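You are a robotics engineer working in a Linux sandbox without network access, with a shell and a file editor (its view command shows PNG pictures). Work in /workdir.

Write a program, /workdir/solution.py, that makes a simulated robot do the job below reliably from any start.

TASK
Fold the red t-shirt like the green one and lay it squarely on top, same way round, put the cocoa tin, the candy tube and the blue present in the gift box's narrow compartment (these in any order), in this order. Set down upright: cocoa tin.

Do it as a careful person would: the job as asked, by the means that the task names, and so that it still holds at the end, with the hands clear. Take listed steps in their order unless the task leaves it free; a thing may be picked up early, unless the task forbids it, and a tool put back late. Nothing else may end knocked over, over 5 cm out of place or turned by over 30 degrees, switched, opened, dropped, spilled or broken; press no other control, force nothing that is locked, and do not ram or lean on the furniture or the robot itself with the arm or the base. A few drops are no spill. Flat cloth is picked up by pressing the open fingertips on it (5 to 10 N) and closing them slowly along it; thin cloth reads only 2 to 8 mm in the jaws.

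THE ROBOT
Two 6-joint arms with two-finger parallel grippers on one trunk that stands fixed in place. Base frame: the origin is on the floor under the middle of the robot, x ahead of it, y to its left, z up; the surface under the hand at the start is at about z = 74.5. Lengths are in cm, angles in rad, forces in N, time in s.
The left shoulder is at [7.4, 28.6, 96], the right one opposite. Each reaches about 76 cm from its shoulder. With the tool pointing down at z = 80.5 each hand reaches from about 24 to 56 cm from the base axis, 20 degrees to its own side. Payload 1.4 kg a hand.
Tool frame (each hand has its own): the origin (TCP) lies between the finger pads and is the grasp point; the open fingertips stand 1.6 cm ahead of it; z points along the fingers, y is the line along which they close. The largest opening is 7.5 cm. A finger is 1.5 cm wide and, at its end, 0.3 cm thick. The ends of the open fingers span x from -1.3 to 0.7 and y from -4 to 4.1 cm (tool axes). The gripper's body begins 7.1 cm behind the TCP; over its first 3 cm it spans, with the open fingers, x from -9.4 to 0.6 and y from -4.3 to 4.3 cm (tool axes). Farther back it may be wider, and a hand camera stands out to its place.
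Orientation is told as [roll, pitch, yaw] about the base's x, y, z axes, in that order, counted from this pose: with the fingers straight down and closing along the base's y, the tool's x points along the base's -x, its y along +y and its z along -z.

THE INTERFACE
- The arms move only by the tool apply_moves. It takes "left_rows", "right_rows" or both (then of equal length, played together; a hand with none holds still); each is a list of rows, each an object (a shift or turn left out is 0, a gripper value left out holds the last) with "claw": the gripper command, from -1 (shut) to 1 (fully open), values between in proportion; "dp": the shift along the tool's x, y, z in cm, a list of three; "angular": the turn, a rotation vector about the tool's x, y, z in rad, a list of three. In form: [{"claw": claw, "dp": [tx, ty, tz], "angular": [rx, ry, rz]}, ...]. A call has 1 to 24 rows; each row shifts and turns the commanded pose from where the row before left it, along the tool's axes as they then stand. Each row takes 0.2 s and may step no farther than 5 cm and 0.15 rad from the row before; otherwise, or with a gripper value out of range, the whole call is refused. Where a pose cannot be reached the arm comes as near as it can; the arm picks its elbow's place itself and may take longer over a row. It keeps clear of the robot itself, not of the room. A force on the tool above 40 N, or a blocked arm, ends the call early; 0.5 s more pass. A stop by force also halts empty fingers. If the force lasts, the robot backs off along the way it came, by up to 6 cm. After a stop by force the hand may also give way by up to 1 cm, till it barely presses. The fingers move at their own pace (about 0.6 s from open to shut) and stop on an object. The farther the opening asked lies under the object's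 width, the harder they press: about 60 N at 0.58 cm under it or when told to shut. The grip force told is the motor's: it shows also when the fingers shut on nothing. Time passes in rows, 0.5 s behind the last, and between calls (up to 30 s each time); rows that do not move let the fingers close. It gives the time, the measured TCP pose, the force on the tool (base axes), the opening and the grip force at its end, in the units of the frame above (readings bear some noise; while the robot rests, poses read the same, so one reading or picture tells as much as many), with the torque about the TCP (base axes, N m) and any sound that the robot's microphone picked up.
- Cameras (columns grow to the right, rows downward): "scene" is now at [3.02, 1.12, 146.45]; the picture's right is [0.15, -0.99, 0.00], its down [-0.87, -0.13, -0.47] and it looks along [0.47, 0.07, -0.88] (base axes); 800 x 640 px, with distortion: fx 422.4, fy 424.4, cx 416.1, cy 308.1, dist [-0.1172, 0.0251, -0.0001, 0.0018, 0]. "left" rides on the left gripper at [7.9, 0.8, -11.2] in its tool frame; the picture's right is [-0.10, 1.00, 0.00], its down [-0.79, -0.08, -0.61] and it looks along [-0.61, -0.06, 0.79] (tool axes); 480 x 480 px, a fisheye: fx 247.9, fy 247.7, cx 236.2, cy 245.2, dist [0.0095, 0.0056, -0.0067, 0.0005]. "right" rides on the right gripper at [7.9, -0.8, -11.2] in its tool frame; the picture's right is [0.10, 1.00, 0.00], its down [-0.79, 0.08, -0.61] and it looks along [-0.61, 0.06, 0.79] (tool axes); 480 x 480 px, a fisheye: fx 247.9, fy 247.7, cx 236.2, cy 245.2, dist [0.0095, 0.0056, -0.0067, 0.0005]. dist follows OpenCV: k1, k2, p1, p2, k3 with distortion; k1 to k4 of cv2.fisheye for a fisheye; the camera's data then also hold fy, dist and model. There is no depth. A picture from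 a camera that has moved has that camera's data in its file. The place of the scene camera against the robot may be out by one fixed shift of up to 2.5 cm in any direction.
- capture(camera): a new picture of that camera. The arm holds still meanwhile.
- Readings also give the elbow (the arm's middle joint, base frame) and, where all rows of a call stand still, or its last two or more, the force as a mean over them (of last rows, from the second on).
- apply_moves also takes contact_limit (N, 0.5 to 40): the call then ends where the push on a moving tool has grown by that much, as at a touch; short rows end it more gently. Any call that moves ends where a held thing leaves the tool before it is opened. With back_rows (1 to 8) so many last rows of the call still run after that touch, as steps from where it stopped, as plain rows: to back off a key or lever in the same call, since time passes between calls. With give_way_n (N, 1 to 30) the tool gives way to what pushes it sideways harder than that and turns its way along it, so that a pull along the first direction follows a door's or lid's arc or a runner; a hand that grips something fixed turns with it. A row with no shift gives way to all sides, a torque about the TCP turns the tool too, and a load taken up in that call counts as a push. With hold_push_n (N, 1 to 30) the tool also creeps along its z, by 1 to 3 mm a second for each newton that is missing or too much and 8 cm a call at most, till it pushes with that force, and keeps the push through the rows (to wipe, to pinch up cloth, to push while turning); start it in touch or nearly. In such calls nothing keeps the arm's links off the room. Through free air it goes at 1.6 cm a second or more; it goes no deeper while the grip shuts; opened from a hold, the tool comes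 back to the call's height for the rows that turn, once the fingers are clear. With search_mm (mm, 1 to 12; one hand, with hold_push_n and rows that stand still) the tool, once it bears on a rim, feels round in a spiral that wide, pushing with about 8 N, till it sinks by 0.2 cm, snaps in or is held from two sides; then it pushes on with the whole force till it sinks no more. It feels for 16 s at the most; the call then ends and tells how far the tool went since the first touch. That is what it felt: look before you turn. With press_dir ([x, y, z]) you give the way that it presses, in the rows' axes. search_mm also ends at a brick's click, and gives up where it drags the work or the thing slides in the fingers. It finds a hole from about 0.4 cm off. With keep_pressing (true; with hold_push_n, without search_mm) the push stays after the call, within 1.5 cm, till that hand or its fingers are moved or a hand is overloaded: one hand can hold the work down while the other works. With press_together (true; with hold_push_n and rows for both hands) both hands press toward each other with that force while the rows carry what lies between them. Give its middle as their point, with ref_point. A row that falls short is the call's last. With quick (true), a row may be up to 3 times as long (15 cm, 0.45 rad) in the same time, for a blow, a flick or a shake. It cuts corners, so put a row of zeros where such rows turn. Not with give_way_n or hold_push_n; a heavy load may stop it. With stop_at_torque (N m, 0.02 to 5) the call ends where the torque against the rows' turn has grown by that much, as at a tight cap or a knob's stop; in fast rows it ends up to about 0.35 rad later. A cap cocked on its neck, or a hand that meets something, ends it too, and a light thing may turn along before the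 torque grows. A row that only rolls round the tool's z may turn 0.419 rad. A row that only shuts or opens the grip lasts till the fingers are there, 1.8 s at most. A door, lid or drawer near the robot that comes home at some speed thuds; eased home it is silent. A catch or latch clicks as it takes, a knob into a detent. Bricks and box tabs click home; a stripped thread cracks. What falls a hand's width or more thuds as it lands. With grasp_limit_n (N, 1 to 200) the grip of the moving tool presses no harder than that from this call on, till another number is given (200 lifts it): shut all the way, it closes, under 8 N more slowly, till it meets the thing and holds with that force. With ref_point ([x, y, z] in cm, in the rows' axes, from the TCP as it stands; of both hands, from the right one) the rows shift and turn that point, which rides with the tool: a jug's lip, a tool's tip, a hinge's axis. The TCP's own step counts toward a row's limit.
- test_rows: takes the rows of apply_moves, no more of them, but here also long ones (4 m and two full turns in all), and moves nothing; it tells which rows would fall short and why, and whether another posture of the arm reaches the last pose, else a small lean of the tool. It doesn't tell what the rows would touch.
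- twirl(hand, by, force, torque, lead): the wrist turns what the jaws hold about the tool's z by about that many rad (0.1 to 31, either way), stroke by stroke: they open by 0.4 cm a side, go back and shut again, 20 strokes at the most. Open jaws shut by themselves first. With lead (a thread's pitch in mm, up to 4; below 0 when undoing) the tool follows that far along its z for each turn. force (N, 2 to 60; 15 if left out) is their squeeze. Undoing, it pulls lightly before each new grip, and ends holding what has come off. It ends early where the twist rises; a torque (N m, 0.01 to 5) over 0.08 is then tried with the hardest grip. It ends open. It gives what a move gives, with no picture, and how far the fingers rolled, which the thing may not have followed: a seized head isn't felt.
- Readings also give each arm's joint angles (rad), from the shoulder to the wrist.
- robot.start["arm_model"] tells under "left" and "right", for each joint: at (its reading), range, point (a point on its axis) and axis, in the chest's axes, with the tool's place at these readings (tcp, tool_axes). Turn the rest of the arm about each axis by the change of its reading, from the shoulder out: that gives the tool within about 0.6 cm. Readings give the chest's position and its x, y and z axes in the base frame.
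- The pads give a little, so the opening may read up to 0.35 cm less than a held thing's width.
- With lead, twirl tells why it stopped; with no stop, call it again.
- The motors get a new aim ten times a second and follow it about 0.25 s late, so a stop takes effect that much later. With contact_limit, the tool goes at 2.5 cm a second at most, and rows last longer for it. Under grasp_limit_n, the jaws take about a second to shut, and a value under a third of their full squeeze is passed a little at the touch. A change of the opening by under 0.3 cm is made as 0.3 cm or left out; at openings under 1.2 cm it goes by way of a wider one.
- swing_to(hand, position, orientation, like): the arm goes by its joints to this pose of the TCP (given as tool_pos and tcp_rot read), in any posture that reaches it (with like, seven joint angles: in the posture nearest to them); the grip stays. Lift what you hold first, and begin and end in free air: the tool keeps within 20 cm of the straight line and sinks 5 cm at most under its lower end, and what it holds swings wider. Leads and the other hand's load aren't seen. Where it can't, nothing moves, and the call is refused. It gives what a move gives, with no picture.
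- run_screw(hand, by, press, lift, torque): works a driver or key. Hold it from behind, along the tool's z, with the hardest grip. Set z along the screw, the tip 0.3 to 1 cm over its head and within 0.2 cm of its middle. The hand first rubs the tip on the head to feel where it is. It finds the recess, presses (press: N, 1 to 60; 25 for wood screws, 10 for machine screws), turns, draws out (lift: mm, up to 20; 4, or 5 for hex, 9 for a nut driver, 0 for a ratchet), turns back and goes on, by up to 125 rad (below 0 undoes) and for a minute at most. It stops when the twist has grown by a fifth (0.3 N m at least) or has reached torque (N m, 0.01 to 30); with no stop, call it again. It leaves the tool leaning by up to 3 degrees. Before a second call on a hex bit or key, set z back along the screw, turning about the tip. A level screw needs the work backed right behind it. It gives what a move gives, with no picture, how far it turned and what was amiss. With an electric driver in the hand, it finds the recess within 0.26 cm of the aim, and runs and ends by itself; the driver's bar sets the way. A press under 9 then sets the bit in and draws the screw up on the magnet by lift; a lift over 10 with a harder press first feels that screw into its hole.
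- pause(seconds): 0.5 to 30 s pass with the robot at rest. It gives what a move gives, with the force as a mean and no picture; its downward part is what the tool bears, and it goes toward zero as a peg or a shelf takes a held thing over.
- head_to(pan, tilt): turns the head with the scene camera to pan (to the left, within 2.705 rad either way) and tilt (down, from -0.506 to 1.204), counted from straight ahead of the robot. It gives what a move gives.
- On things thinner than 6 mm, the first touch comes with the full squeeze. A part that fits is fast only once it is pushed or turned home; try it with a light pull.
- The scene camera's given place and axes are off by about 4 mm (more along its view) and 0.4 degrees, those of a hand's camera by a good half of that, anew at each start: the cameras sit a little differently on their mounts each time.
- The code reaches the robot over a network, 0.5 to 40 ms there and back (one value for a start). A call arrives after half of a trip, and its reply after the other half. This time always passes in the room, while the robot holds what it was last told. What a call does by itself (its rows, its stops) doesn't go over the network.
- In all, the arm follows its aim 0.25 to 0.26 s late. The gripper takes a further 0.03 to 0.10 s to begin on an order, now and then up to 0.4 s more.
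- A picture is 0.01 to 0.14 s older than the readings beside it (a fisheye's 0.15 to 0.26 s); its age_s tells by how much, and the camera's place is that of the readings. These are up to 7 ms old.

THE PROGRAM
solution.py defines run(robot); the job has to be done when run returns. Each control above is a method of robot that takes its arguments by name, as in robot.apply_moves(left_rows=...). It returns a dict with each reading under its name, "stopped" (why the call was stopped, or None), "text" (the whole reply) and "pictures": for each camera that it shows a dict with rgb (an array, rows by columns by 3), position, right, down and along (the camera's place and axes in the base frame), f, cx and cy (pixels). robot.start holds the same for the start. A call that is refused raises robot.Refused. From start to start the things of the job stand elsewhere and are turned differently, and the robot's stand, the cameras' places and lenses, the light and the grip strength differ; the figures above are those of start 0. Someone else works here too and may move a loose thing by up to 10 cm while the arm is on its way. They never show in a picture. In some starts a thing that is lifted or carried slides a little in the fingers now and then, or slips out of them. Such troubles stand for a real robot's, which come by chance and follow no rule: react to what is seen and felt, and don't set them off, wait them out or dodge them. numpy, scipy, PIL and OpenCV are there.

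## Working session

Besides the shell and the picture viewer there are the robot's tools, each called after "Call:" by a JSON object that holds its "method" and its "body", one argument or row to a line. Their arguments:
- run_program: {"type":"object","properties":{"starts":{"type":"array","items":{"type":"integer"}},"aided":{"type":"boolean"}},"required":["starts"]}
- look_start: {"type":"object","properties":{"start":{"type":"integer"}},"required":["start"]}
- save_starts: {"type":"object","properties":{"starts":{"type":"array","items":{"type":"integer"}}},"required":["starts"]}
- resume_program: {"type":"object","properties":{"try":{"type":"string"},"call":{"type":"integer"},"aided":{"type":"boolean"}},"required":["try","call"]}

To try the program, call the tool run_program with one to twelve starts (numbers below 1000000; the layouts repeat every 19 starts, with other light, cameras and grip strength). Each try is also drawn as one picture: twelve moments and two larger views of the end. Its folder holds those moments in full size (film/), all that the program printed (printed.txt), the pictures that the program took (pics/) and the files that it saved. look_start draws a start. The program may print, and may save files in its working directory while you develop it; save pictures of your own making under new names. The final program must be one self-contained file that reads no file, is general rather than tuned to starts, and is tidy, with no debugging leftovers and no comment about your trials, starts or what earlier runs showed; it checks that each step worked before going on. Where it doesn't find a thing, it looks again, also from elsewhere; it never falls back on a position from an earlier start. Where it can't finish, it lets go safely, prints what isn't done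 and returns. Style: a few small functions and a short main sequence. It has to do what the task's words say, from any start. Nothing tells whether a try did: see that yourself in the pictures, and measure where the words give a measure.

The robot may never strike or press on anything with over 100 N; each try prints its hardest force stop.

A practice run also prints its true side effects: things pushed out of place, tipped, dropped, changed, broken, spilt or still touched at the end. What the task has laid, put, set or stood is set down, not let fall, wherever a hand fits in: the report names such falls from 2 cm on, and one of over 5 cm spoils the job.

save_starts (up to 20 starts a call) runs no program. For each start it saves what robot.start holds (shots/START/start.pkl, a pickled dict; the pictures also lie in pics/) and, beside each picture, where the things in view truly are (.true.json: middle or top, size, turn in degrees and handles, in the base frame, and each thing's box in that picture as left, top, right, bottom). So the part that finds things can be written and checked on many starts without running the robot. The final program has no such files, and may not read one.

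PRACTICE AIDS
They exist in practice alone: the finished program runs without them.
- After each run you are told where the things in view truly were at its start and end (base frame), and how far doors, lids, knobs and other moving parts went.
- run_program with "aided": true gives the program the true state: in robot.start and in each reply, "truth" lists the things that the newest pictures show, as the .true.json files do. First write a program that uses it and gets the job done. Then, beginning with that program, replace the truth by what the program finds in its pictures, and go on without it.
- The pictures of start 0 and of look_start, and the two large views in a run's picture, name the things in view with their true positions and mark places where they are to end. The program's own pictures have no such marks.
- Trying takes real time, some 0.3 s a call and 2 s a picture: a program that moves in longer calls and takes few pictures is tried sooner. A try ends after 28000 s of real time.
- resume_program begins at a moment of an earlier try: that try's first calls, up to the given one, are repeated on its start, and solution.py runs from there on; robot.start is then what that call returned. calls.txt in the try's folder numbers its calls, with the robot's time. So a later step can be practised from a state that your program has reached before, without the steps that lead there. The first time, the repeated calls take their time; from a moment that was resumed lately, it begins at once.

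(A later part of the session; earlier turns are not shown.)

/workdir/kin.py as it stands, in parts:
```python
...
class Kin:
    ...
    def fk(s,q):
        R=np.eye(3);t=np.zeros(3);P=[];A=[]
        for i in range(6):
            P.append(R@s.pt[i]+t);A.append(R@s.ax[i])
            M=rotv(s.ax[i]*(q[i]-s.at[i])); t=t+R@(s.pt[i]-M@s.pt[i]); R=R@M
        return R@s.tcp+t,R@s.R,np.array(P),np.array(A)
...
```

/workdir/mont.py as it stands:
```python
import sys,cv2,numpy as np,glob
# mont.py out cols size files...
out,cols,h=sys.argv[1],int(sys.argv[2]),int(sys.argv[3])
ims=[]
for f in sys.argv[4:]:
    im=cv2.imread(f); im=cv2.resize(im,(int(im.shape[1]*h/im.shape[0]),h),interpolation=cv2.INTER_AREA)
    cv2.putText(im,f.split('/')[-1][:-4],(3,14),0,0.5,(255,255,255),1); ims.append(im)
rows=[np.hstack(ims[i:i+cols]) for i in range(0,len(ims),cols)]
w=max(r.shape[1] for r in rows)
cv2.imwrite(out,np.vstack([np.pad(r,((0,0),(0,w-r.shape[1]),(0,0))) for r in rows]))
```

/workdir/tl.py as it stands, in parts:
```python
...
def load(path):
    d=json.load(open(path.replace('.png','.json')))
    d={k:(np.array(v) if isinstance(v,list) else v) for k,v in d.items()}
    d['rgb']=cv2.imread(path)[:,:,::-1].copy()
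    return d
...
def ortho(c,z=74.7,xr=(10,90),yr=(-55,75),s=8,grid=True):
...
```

View /workdir/v/a.png

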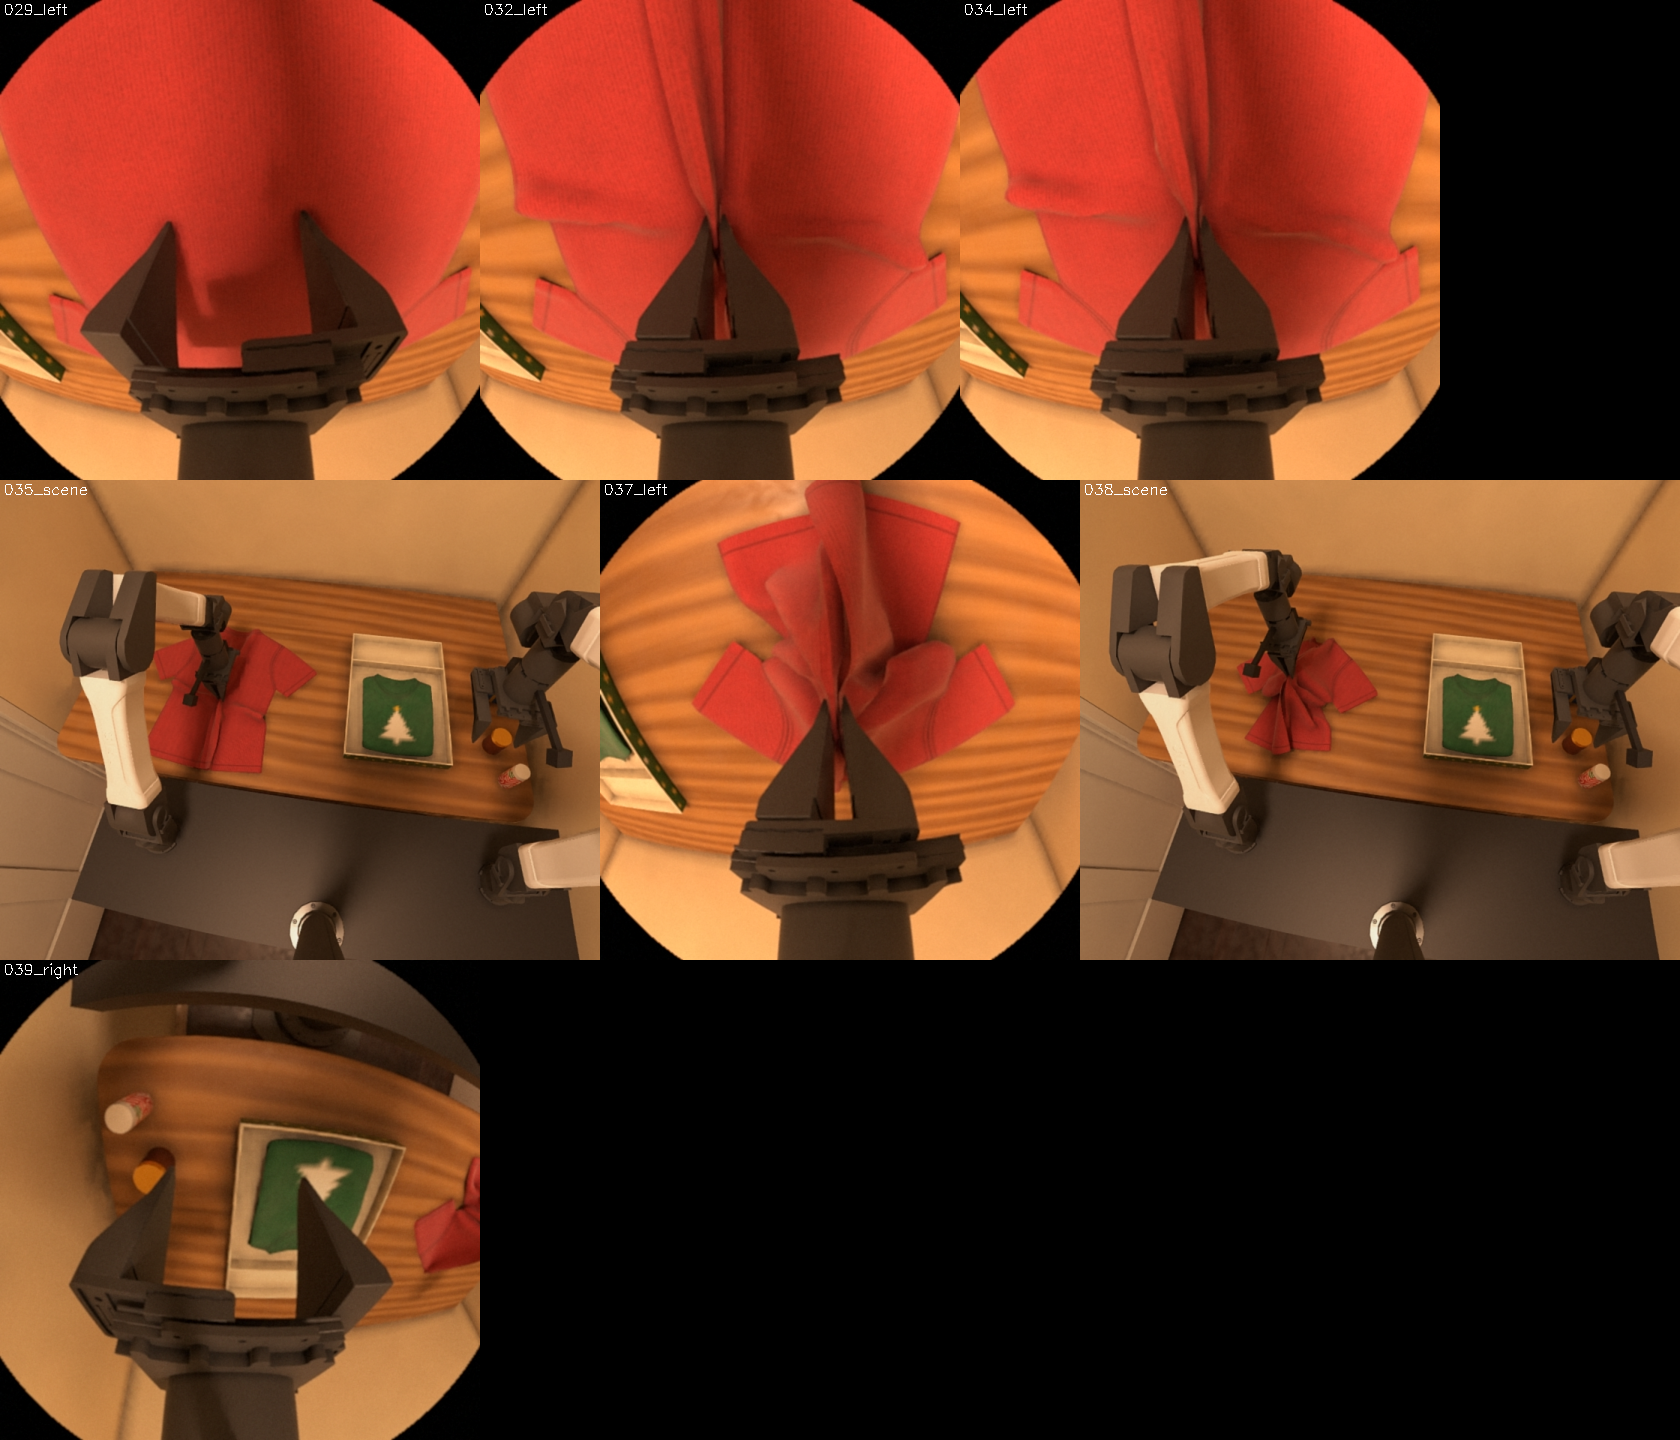

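```bash
cd /workdir
cat > lib.py <<'E'
import numpy as np
import cv2
from scipy.spatial.transform import Rotation as Rot

TABLE = 74.5
BASE = {'left': np.array([6., 30.]), 'right': np.array([6., -30.])}
DOWN = np.diag([-1., 1., -1.])
UP = np.array([0., 0., 1.])
TIP = 1.6
rad = np.radians


def rotv(v):
    return Rot.from_rotvec(v).as_matrix()


def tool(yaw, tilt=0., roll=0.):
    """Tool axes: heading, fingers tilted toward the heading, then leaning to its left."""
    return rotv([0, 0, yaw]) @ rotv([roll, 0, 0]) @ rotv([0, -tilt, 0]) @ DOWN


def unit(a):
    return np.array([np.cos(a), np.sin(a)])


def heading(v):
    return np.arctan2(v[1], v[0])


def xyz(xy, z):
    return np.array([xy[0], xy[1], z], float)


class Arm:
    """One arm; poses are those of the point between the fingertips."""

    def __init__(self, side, start):
        self.side = side
        self.read(start)
        self.p, self.R, self.gap = self.at.copy(), self.Rat.copy(), 7.5

    def read(self, r):
        s = self.side
        self.Rat = Rot.from_euler('xyz', r[s + '_tcp_rot']).as_matrix() @ DOWN
        self.at = np.array(r[s + '_tool_pos']) + TIP * self.Rat[:, 2]
        self.width, self.force = r[s + '_width'], np.array(r[s + '_force'])
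        self.grip = r[s + '_grip_force']
        self.q = np.delete(r[s + '_joint angles'], 2)

    def row(self, p, R, gap):
        dp = self.R.T @ (p - TIP * R[:, 2] - self.p + TIP * self.R[:, 2])
        turn = Rot.from_matrix(self.R.T @ R).as_rotvec()
        self.p, self.R, self.gap = p, R, gap
        return {'dp': dp.tolist(), 'angular': turn.tolist(), 'claw': float(np.clip(gap / 3.75 - 1, -1, 1))}


class Rig:
    def __init__(self, robot):
        self.robot = robot
        self.L, self.R = Arm('left', robot.start), Arm('right', robot.start)
        self.last = robot.start

    def take(self, r):
        self.last = r
        self.L.read(r)
        self.R.read(r)
        for k, v in r.items():
            if 'reach' in k or 'stopped in' in k and 'as was asked' not in v:
                print('   !!', k, v)
        return r

    def move(self, ways, step=3., turn=.13, rows=1, **opts):
        """ways: {arm: [(point, axes, gap), ...]}; None keeps a value."""
        plan = {a: [] for a in ways}
        cur = {a: (a.p, a.R, a.gap) for a in ways}
        for i in range(len(next(iter(ways.values())))):
            nxt = {a: tuple(c if w is None else w for w, c in zip(tuple(ways[a][i]) + (None,) * 2, cur[a])) for a in ways}
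            rv = {a: Rot.from_matrix(cur[a][1].T @ nxt[a][1]).as_rotvec() for a in ways}
            n = int(np.ceil(max(max(np.linalg.norm(nxt[a][0] - cur[a][0]) / step, np.linalg.norm(rv[a]) / turn, rows) for a in ways)))
            for a in ways:
                (p, R, g), (q, _, h) = cur[a], nxt[a]
                plan[a] += [(p + (q - p) * t, R @ rotv(rv[a] * t), g + (h - g) * t) for t in np.arange(1, n + 1) / n]
            cur = nxt
        total = len(next(iter(plan.values())))
        for k in range(0, total, 24):
            r = self.take(self.robot.apply_moves(**{a.side + '_rows': [a.row(*s) for s in plan[a][k:k + 24]] for a in ways}, **opts))
            if r['stopped']:
                for a in ways:
                    a.p, a.R = a.at.copy(), a.Rat.copy()
                break
        return r

    def settle(self, goals, n=2, tol=.25):
        """Shifts the command until the measured points are at the goals."""
        for _ in range(n):
            off = {a: g - a.at for a, g in goals.items()}
            if max(np.linalg.norm(o) for o in off.values()) < tol:
                break
            self.move({a: [(a.p + .8 * o,)] for a, o in off.items()}, rows=2)

    def log(self, name):
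        print('%-8s t=%.0f' % (name, self.last['t']), ' | '.join('%s at %s cmd %s F %s w %.2f g %.0f' % (
            a.side[0], a.at.round(1), (a.p - a.at).round(1), a.force, a.width, a.grip) for a in (self.L, self.R)))

    def snap(self, *cams):
        for c in cams:
            r = self.robot.capture(camera=c)
        return r

    def pinch(self, spots, gap=3., push=7, shift=None):
        """spots: {arm: (xy, axes)}"""
        self.move({a: [(xyz(p, TABLE + 5), R, gap), (xyz(p, TABLE + 1.5),)] for a, (p, R) in spots.items()})
        self.settle({a: xyz(p, TABLE + 1.5) for a, (p, R) in spots.items()})
        self.log('hover')
        self.move({a: [(a.p - 2.2 * UP,)] for a in spots}, step=.5)
        self.log('down')
        self.move({a: [(None,)] for a in spots}, rows=4, hold_push_n=push, **({'press_dir': list(-a.R.T @ UP) for a in spots} if len(spots) == 1 else {}))
        self.log('push')
        self.move({a: [(None, None, 0.)] for a in spots}, rows=6, hold_push_n=push, **({'press_dir': list(-a.R.T @ UP) for a in spots} if len(spots) == 1 else {}))
        self.log('shut')
        self.move({a: [(a.p + 5 * UP,)] for a in spots}, step=1)
        self.log('lift')
        for a in spots:
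            a.p = a.at.copy()


def truth(r, name):
    return next(t for t in r['truth'] if t['name'].startswith(name))
E
cat > exp1.py <<'E'

def run(robot):
    g = Rig(robot); L, R = g.L, g.R
    t = truth(robot.start, 'red')
    c = np.array(t['own_corners'])[:, :2]
    o = (c[0] + c[1]) / 2; ev = (c[1] - c[0]) / np.linalg.norm(c[1] - c[0]); eu = np.array([ev[1], -ev[0]])
    P = lambda u, v: o + u * eu + v * ev
    g.move({L: [(xyz(P(2, 14), 86), tool(rad(80)))]})
    g.move({R: [(xyz((28, -5), 92), tool(rad(45), rad(10))), (xyz(P(2, -14), 84), tool(rad(85), rad(15)))]})
    g.log('over'); g.snap('scene')
    g.pinch({L: (P(1.0, 14.5), tool(rad(88))), R: (P(1.0, -14.5), tool(rad(88), rad(15)))})
    g.snap('left', 'right', 'scene')
    g.move({L: [(xyz(P(4, 14.5), 88), tool(rad(80), rad(5)))], R: [(xyz(P(4, -14.5), 88), tool(rad(80), rad(20)))]}, step=2)
    g.log('up'); g.snap('left', 'right', 'scene')
    g.move({L: [(xyz(P(2, 14.5), 104), tool(rad(70), rad(20)))], R: [(xyz(P(2, -14.5), 104), tool(rad(75), rad(40)))]}, step=2)
    g.log('up'); g.snap('scene')
    g.move({L: [(xyz(P(15, 14.5), 92), tool(rad(60), rad(15))), (xyz(P(28, 14.5), 78), tool(rad(50), rad(20)))],
            R: [(xyz(P(15, -14.5), 92), tool(rad(65), rad(35))), (xyz(P(28, -14.5), 78), tool(rad(55), rad(40)))]}, step=2)
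    g.log('there'); g.snap('left', 'right', 'scene')
    g.move({a: [(None, None, 3.), (a.p + 10 * UP,)] for a in (L, R)}, rows=3)
    g.move({L: [(xyz((22, 48), 98), tool(rad(45)))], R: [(xyz((30, -25), 96), tool(0))]})
    g.snap('scene')
E
cat lib.py exp1.py > solution.py
```

```text
(no output)
```

Call:
{"method": "run_program", "body": {
  "starts": [0],
  "aided": true
}}

```text
start 0: the program ran to its end; ended at 42 s after 26 calls; force stops 0; side effects: none; picture: runs/004_start0/film.png
truly, at the start (base frame, cm): red t-shirt middle [45.0, 32.1, 74.7], its own corners (two of the hem, then the upper outer ends) [[21.6, 15.8, 74.7], [22.1, 49.1, 74.7], [56.9, 57.1, 74.8], [56.1, 6.7, 74.8]], the middle of its top edge [65.3, 31.8, 74.7], 100% lying open; cocoa tin middle [37.2, -37.6, 77.5], turned -13.0 degrees; gift box's narrow compartment top [61.1, -13.6, 74.9], turned -89.0 degrees; candy tube middle [28.7, -40.2, 78.2], turned 169.0 degrees; blue present middle [52.3, -39.6, 76.3], turned -17.0 degrees; folded green t-shirt middle [42.9, -13.9, 75.9], turned -89.0 degrees; flat gift box middle [47.8, -13.8, 76.0], turned -89.0 degrees
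truly, at the end (base frame, cm): red t-shirt middle [37.7, 32.3, 75.1], its own corners (two of the hem, then the upper outer ends) [[48.9, 16.2, 75.5], [47.7, 48.5, 75.8], [32.9, 56.9, 74.6], [33.9, 7.5, 74.6]], the middle of its top edge [43.0, 32.5, 74.7], 60% lying open; cocoa tin middle [37.2, -37.6, 77.5], turned -13.0 degrees; gift box's narrow compartment top [61.1, -13.6, 74.9], turned -89.0 degrees; candy tube middle [28.7, -40.2, 78.2], turned 169.0 degrees; blue present middle [52.3, -39.6, 76.3], turned -17.0 degrees; folded green t-shirt middle [42.9, -13.9, 75.9], turned -89.0 degrees; flat gift box middle [47.8, -13.8, 76.0], turned -89.0 degrees
over     t=7 l at [23.5 46.  85.9] cmd [0.6 0.4 0.1] F [-1.2 -3.1  0.5] w 7.50 g 0 | r at [24.2 18.4 84.5] cmd [-0.6 -0.  -0.5] F [-1.6 -4.7 -1.1] w 7.50 g 0
hover    t=11 l at [23.2 47.1 76. ] cmd [-0.  -0.1 -0.3] F [ 0.1 -0.7  2.2] w 3.00 g 0 | r at [22.6 17.8 75.5] cmd [-0.8 -0.  -1. ] F [1.  1.1 0.6] w 3.05 g 0
down     t=12 l at [23.3 47.3 74.7] cmd [-0.1 -0.3 -1.2] F [-0.3  0.2 11.4] w 3.00 g 0 | r at [22.7 18.1 75.2] cmd [-0.8 -0.4 -2.9] F [ 0.2 -2.3  7.5] w 3.04 g 0
push     t=14 l at [23.3 47.3 74.7] cmd [-0.1 -0.3 -1.3] F [ 0.1  1.5 11.2] w 3.00 g 0 | r at [22.7 18.1 75.2] cmd [-0.8 -0.3 -2.8] F [ 0.1 -3.3  8.4] w 3.04 g 0
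shut     t=26 l at [23.5 47.2 74.7] cmd [-0.4 -0.2 -1.3] F [-0.2 -0.2  8.1] w 0.27 g 60 | r at [22.5 18.6 75.3] cmd [-0.6 -0.9 -2.9] F [-0.4 -1.6  8.8] w 0.24 g 60
lift     t=27 l at [22.9 46.3 78. ] cmd [0.2 0.7 0.5] F [ 0.1 -0.1 -1.1] w 0.27 g 60 | r at [22.  17.4 75.5] cmd [-0.2  0.3  1.9] F [ 0.4  1.6 -1.4] w 0.24 g 59
up       t=29 l at [26.2 47.3 87.8] cmd [-0.1 -0.4  0.2] F [-0.6 -0.2 -1.5] w 0.27 g 61 | r at [25.2 18.5 87.8] cmd [ 0.4 -0.7  0.2] F [ 1.2  0.8 -1.1] w 0.24 g 60
up       t=32 l at [ 24.6  47.5 103.9] cmd [-0.5 -0.6  0.1] F [-0.8 -0.3 -2.3] w 0.25 g 60 | r at [ 23.9  18.5 104.1] cmd [-0.3 -0.5 -0.1] F [-0.1  1.2 -0.3] w 0.24 g 59
there    t=36 l at [49.2 46.7 79.1] cmd [ 0.8 -0.2 -1.1] F [-3.8 -1.7  0. ] w 0.24 g 60 | r at [48.7 17.8 80.1] cmd [ 0.9 -0.3 -2.1] F [-5.3 -4.1 -0.1] w 0.22 g 60
   !! right hand out of reach, approached as far as the arm can row 7 (row 7: the arm is stretched; short by 1.7 cm and 0.0 rad)
```

```bash
cd /workdir; python3 mont.py v/a.png 4 380 $(ls runs/004_start0/pics/*.png | tail -n +4)
```

```text
(no output)
```

View /workdir/v/a.png

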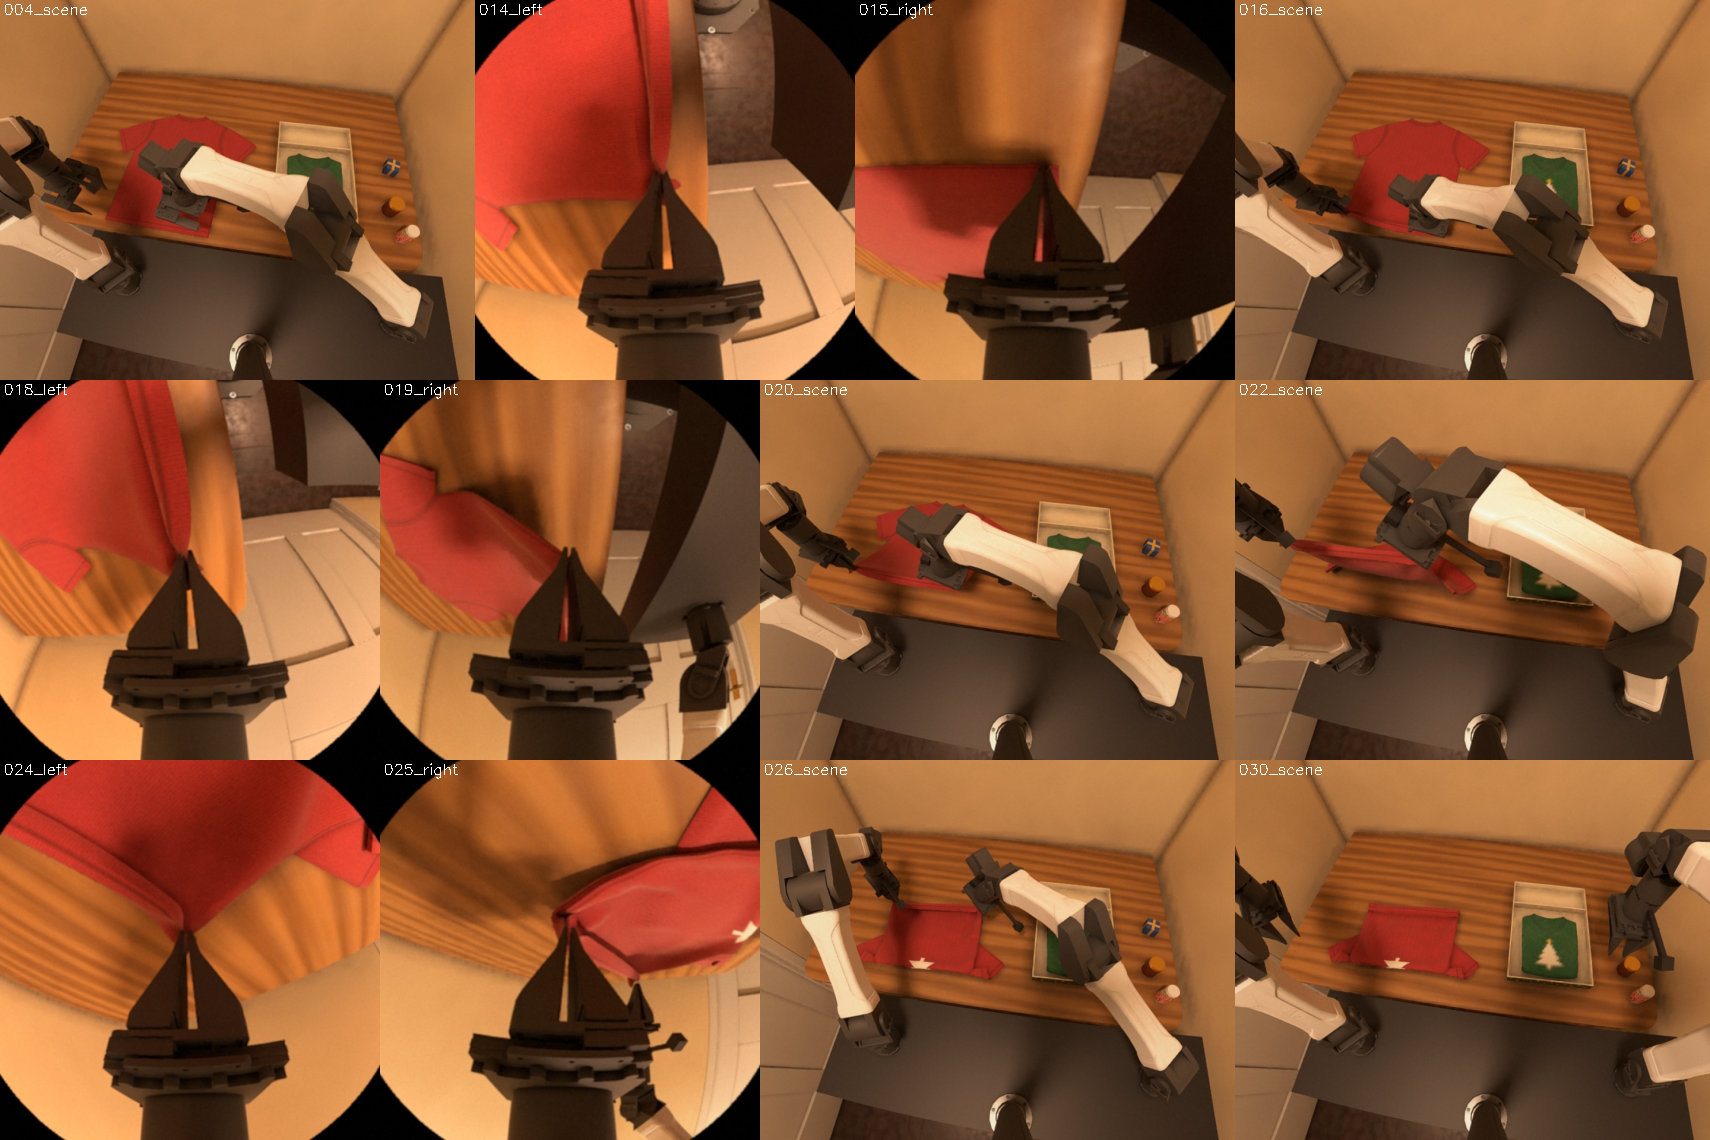

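```bash
cd /workdir; cat > ort.py <<'E'
import sys
from tl import *
# ort.py out cols scale x0 x1 y0 y1 z files
out,cols,s=sys.argv[1],int(sys.argv[2]),float(sys.argv[3]); x0,x1,y0,y1,z=map(float,sys.argv[4:9])
ims=[]
for f in sys.argv[9:]:
    im=ortho(load(f),z,(x0,x1),(y0,y1),s)
    im=np.clip(255*(im/255.)**0.7*1.1,0,255).astype(np.uint8)
    cv2.putText(im,f.split('/')[-3][:3]+'_'+f.split('/')[-3][9:]+'/'+f.split('/')[-1][:-4],(20,im.shape[0]-6),0,0.5,(255,255,255),1); ims.append(im)
rows=[np.hstack(ims[i:i+cols]) for i in range(0,len(ims),cols)]
w=max(r.shape[1] for r in rows)
cv2.imwrite(out,np.vstack([np.pad(r,((0,0),(0,w-r.shape[1]),(0,0))) for r in rows]))
E
python3 ort.py v/a.png 1 14 15 58 0 65 75 runs/004_start0/pics/030_scene.png; ls -la --time-style=full-iso runs/004_start0/ runs/004_start0/pics | head -30
```

```text
runs/004_start0/:
total 1128
drwxr-xr-x 4 agent agent    4096 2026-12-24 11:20:30.441468257 +0000 .
drwxr-xr-x 5 agent agent    4096 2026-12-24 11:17:59.097475054 +0000 ..
-rw-r--r-- 1 agent agent     510 1970-01-01 00:00:00.000000000 +0000 calls.txt
drwxr-xr-x 2 agent agent    4096 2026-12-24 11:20:30.433468257 +0000 film
-rw-r--r-- 1 agent agent 1121523 1970-01-01 00:00:00.000000000 +0000 film.png
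drwxr-xr-x 2 agent agent    4096 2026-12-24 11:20:21.993849916 +0000 pics
-rw-r--r-- 1 agent agent    1593 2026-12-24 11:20:18.849962341 +0000 printed.txt
-rw-r--r-- 1 agent agent    6428 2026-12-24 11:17:59.101486683 +0000 solution.py

runs/004_start0/pics:
total 6664
drwxr-xr-x 2 agent agent   4096 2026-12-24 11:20:21.993849916 +0000 .
drwxr-xr-x 4 agent agent   4096 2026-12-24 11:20:30.441468257 +0000 ..
-rw-r--r-- 1 agent agent    271 1970-01-01 00:00:00.000000000 +0000 000_left.json
-rw-r--r-- 1 agent agent 295311 1970-01-01 00:00:00.000000000 +0000 000_left.png
-rw-r--r-- 1 agent agent    273 1970-01-01 00:00:00.000000000 +0000 000_right.json
-rw-r--r-- 1 agent agent 293169 1970-01-01 00:00:00.000000000 +0000 000_right.png
-rw-r--r-- 1 agent agent    273 1970-01-01 00:00:00.000000000 +0000 000_scene.json
-rw-r--r-- 1 agent agent 626281 1970-01-01 00:00:00.000000000 +0000 000_scene.png
-rw-r--r-- 1 agent agent    273 1970-01-01 00:00:00.000000000 +0000 004_scene.json
-rw-r--r-- 1 agent agent 632673 1970-01-01 00:00:00.000000000 +0000 004_scene.png
-rw-r--r-- 1 agent agent    268 1970-01-01 00:00:00.000000000 +0000 014_left.json
-rw-r--r-- 1 agent agent 287307 1970-01-01 00:00:00.000000000 +0000 014_left.png
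-rw-r--r-- 1 agent agent    273 1970-01-01 00:00:00.000000000 +0000 015_right.json
-rw-r--r-- 1 agent agent 284755 1970-01-01 00:00:00.000000000 +0000 015_right.png
-rw-r--r-- 1 agent agent    273 1970-01-01 00:00:00.000000000 +0000 016_scene.json
-rw-r--r-- 1 agent agent 625790 1970-01-01 00:00:00.000000000 +0000 016_scene.png
-rw-r--r-- 1 agent agent    269 1970-01-01 00:00:00.000000000 +0000 018_left.json
```

View /workdir/v/a.png

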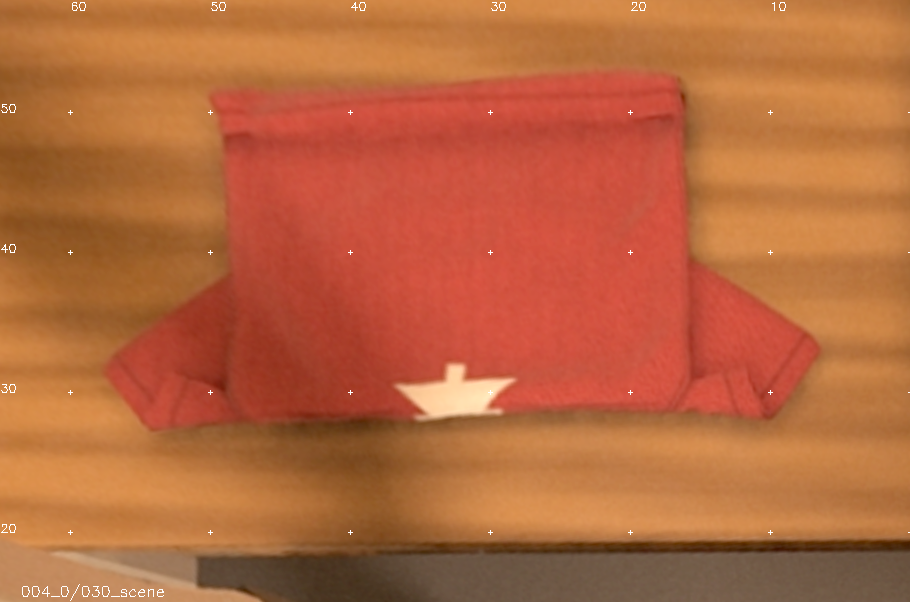

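```bash
cd /workdir
python3 - <<'E'
import re
s=open('lib.py').read()
s=s.replace('''class Arm:
''','''def slack(side, p, R):
    """How far (rad) the joints stay from their ends, and the elbow from straight, in this pose."""
    wrist = p - 4.4 * R[:, 0] - (16.6 + TIP) * R[:, 2]
    out = xyz(unit(heading(wrist[:2] - BASE[side])), 0)
    lean = np.arctan2(R[:, 2] @ out, R[2, 2]) % (2 * np.pi)
    r = (wrist[:2] - BASE[side]) @ out[:2] - 7.4 * np.sin(lean) - 2
    z = wrist[2] - 7.4 * np.cos(lean) - 96
    c = (r * r + z * z - 26.4 ** 2 - 25.2 ** 2) / (2 * 26.4 * 25.2)
    if c >= 1:
        return -.25 - c + 1
    bend = np.arccos(max(c, -1))
    upper = np.arctan2(r, z) - np.arctan2(25.2 * np.sin(bend), 26.4 + 25.2 * c)
    fifth = np.cos(lean) * out - np.sin(lean) * UP
    twist = np.arctan2(fifth @ R[:, 1], fifth @ R[:, 0])
    return min(bend - .25, 1.536 - abs(lean - upper - bend - .24), 2.059 - abs(twist), 2.81 - bend)


def within_reach(side, p, R, margin=.12):
    """R, leant outward no more than the arm needs to reach p."""
    across = xyz(unit(heading(p[:2] - BASE[side]) - np.pi / 2), 0)
    leans = [rotv(across * a) @ R for a in rad(np.arange(0, 91, 1.))]
    room = np.array([slack(side, p, S) for S in leans])
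    return leans[int(np.argmax(np.minimum(room, margin)))]


class Arm:
''')
i=s.index('    def pinch(')
j=s.index('def truth')
s=s[:i]+'''    def go(self, ways, **opts):
        """Like move, but each pose is leant as its reach needs."""
        return self.move({a: [(w[0], within_reach(a.side, w[0], w[1])) + tuple(w[2:]) for w in way] for a, way in ways.items()}, **opts)

    def press(self, arms, force=7., z=TABLE + .3):
        stiff = {a: 9 * (24 / max(np.linalg.norm(a.p[:2] - BASE[a.side]), 20)) ** 1.55 for a in arms}
        self.move({a: [(xyz(a.p, z - force / stiff[a]),)] for a in arms}, step=.7)

    def pinch(self, spots, gap=3., force=7, z=TABLE + .3):
        """spots: {arm: (xy, axes)}"""
        self.move({a: [(xyz(p, TABLE + 5), R, gap), (xyz(p, z + 1.5),)] for a, (p, R) in spots.items()})
        self.settle({a: xyz(p, z + 1.5) for a, (p, R) in spots.items()}, n=1)
        self.log('hover')
        self.press(spots, force, z)
        self.log('down')
        self.move({a: [(a.p - .06 * UP, None, 0.), (a.p,)] for a in spots}, rows=4)
        self.log('shut')

    def park(self):
        self.go({self.L: [(xyz((22, 50), 98), tool(rad(50)))], self.R: [(xyz((26, -38), 97), tool(rad(-15)))]}, step=4.5)


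class Frame:
    def __init__(self, o, yaw):
        self.o, self.yaw, self.u, self.v = np.array(o[:2], float), yaw, unit(yaw), unit(yaw + np.pi / 2)

    def __call__(self, u, v, z=None):
        p = self.o + u * self.u + v * self.v
        return p if z is None else xyz(p, z)

    def local(self, p):
        d = np.asarray(p)[..., :2] - self.o
        return np.stack([d @ self.u, d @ self.v], -1)


'''+s[j:]
open('lib.py','w').write(s)
E
cat > exp2.py <<'E'

def shirt_frame(r):
    c = np.array(truth(r, 'red')['own_corners'])[:, :2]
    return Frame((c[0] + c[1]) / 2, heading(c[1] - c[0]) - np.pi / 2)

def upper_frame(r):
    c = np.array(truth(r, 'red')['own_corners'])[:, :2]
    yaw = heading(c[2] - c[3]) - np.pi / 2
    return Frame((c[2] + c[3]) / 2 - 34.7 * unit(yaw), yaw)

def half_fold(g, S, box):
    L, R = g.L, g.R
    edge = min(S(0, 16.6)[0], S(0, -16.6)[0]) - 2
    V = {L: 15.2, R: -15.2}
    g.go({L: [(S(2, 14, 86), tool(S.yaw + rad(80)))], R: [(xyz((28, -5), 92), tool(rad(45), rad(10)))]}, step=4.5)
    g.go({R: [(S(2, -14, 84), tool(S.yaw + rad(85), rad(15)))]}, step=4.5)
    spots = {}
    for a in (L, R):
        p = S(.3, V[a])
        tilt = next(t for t in range(0, 50) if slack(a.side, xyz(p, 80), tool(S.yaw + rad(90), rad(t))) > .15 or t == 49)
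        spots[a] = (p, tool(S.yaw + rad(90), rad(tilt)))
    g.pinch(spots, gap=2.6)
    g.snap('left', 'right')
    by = box(-7, 12.5)[1]
    T = Frame((edge + 4 - 22, max(by + 27, S(22, 0)[1] - 6)), 0.)
    print('target', T.o)
    Y = lambda f, roll=0: tool(f.yaw + rad(90), 0, rad(roll))
    g.go({a: [(S(.3, V[a], 80), spots[a][1]), (T(19, V[a], 88), Y(T)), (T(19, V[a], TABLE + 23), Y(T))] for a in (L, R)}, step=2.5)
    g.log('up'); r = g.snap('scene')
    U = upper_frame(r); print('upper', U.o, np.degrees(U.yaw))
    g.go({a: [(U(21, V[a], TABLE + 19), Y(U)), (U(32, V[a], TABLE + 11), Y(U, 15)), (U(40, V[a], TABLE + 4), Y(U, 30)), (U(42, V[a], TABLE + 1.5), Y(U, 30))] for a in (L, R)}, step=2.5)
    g.settle({a: U(42, V[a], TABLE + 1.5) for a in (L, R)}, n=1)
    g.log('there'); g.snap('left', 'right')
    g.move({a: [(None, None, 2.)] for a in (L, R)})
    g.go({a: [(a.p + xyz(U.u * 2.5, .7), a.R), (a.p + xyz(U.u * 2, 6), a.R)] for a in (L, R)}, step=1.5)
    g.go({L: [(L.p + 8 * UP, tool(rad(40)))], R: [(R.p + [-10, -12, 10], tool(rad(40)))]}, step=4.5)
    g.park()
    return g.snap('scene')

def side_fold(g, U):
    L = g.L
    p = U(31, -23.2 + .4)
    g.go({L: [(xyz(p, 86), tool(U.yaw - rad(15)))]}, step=4.5)
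    g.pinch({L: (p, tool(U.yaw - rad(15)))}, gap=2.8)
    g.snap('left')
    g.go({L: [(U(31, -21, TABLE + 5), tool(U.yaw - rad(10), 0, rad(10))), (U(31, -16, TABLE + 10), tool(U.yaw, 0, rad(5))), (U(31, -9.4, TABLE + 12), tool(U.yaw))]}, step=2)
    g.snap('scene')
    g.go({L: [(U(31, -2, TABLE + 8), tool(U.yaw, 0, rad(-15))), (U(31, 2, TABLE + 2.5), tool(U.yaw + rad(10), 0, rad(-35)))]}, step=2)
    g.log('there'); g.snap('left')
    g.move({L: [(None, None, 2.)]})
    g.go({L: [(L.p + xyz(U.v * 3, .7), L.R), (L.p + xyz(U.v * 4, 8), L.R)]}, step=1.5)
    g.park()
    return g.snap('scene')

def run(robot):
    g = Rig(robot)
    b = truth(robot.start, 'flat gift')
    box = Frame(b['centre'], rad(b['yaw'] + 90))
    r = half_fold(g, shirt_frame(robot.start), box)
    print(truth(r, 'red'))
    r = side_fold(g, upper_frame(r))
    print(truth(r, 'red'))
E
cat lib.py exp2.py > solution.py; python3 -c "
from lib import *
import kin,pickle
s=pickle.load(open('shots/0/start.pkl','rb'));k=kin.Kin(s,'left')
rng=np.random.default_rng(0)
for i in range(8):
    q=np.array([rng.uniform(-1,1),rng.uniform(0.3,1.3),rng.uniform(.4,1.6),rng.uniform(0,1.5),rng.uniform(1,2.1),rng.uniform(-2,2)])
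    p,R,_,_=k.fk(q); print(round(slack('left',p+TIP*R[:,2],R),3), round(min(q[2]-.49,1.536-abs(q[3]),2.059-abs(q[5])),3))
print(tool(rad(90),0,rad(30))[:,2], tool(0,0,rad(-30))[:,2])
"
```

```text
-0.067 -0.041
0.069 0.07
0.783 0.786
-0.086 -0.056
0.065 0.065
0.064 0.072
0.999 0.999
0.2 0.201
[-5.00000000e-01  1.11022302e-16 -8.66025404e-01] [ 0.        -0.5       -0.8660254]
```

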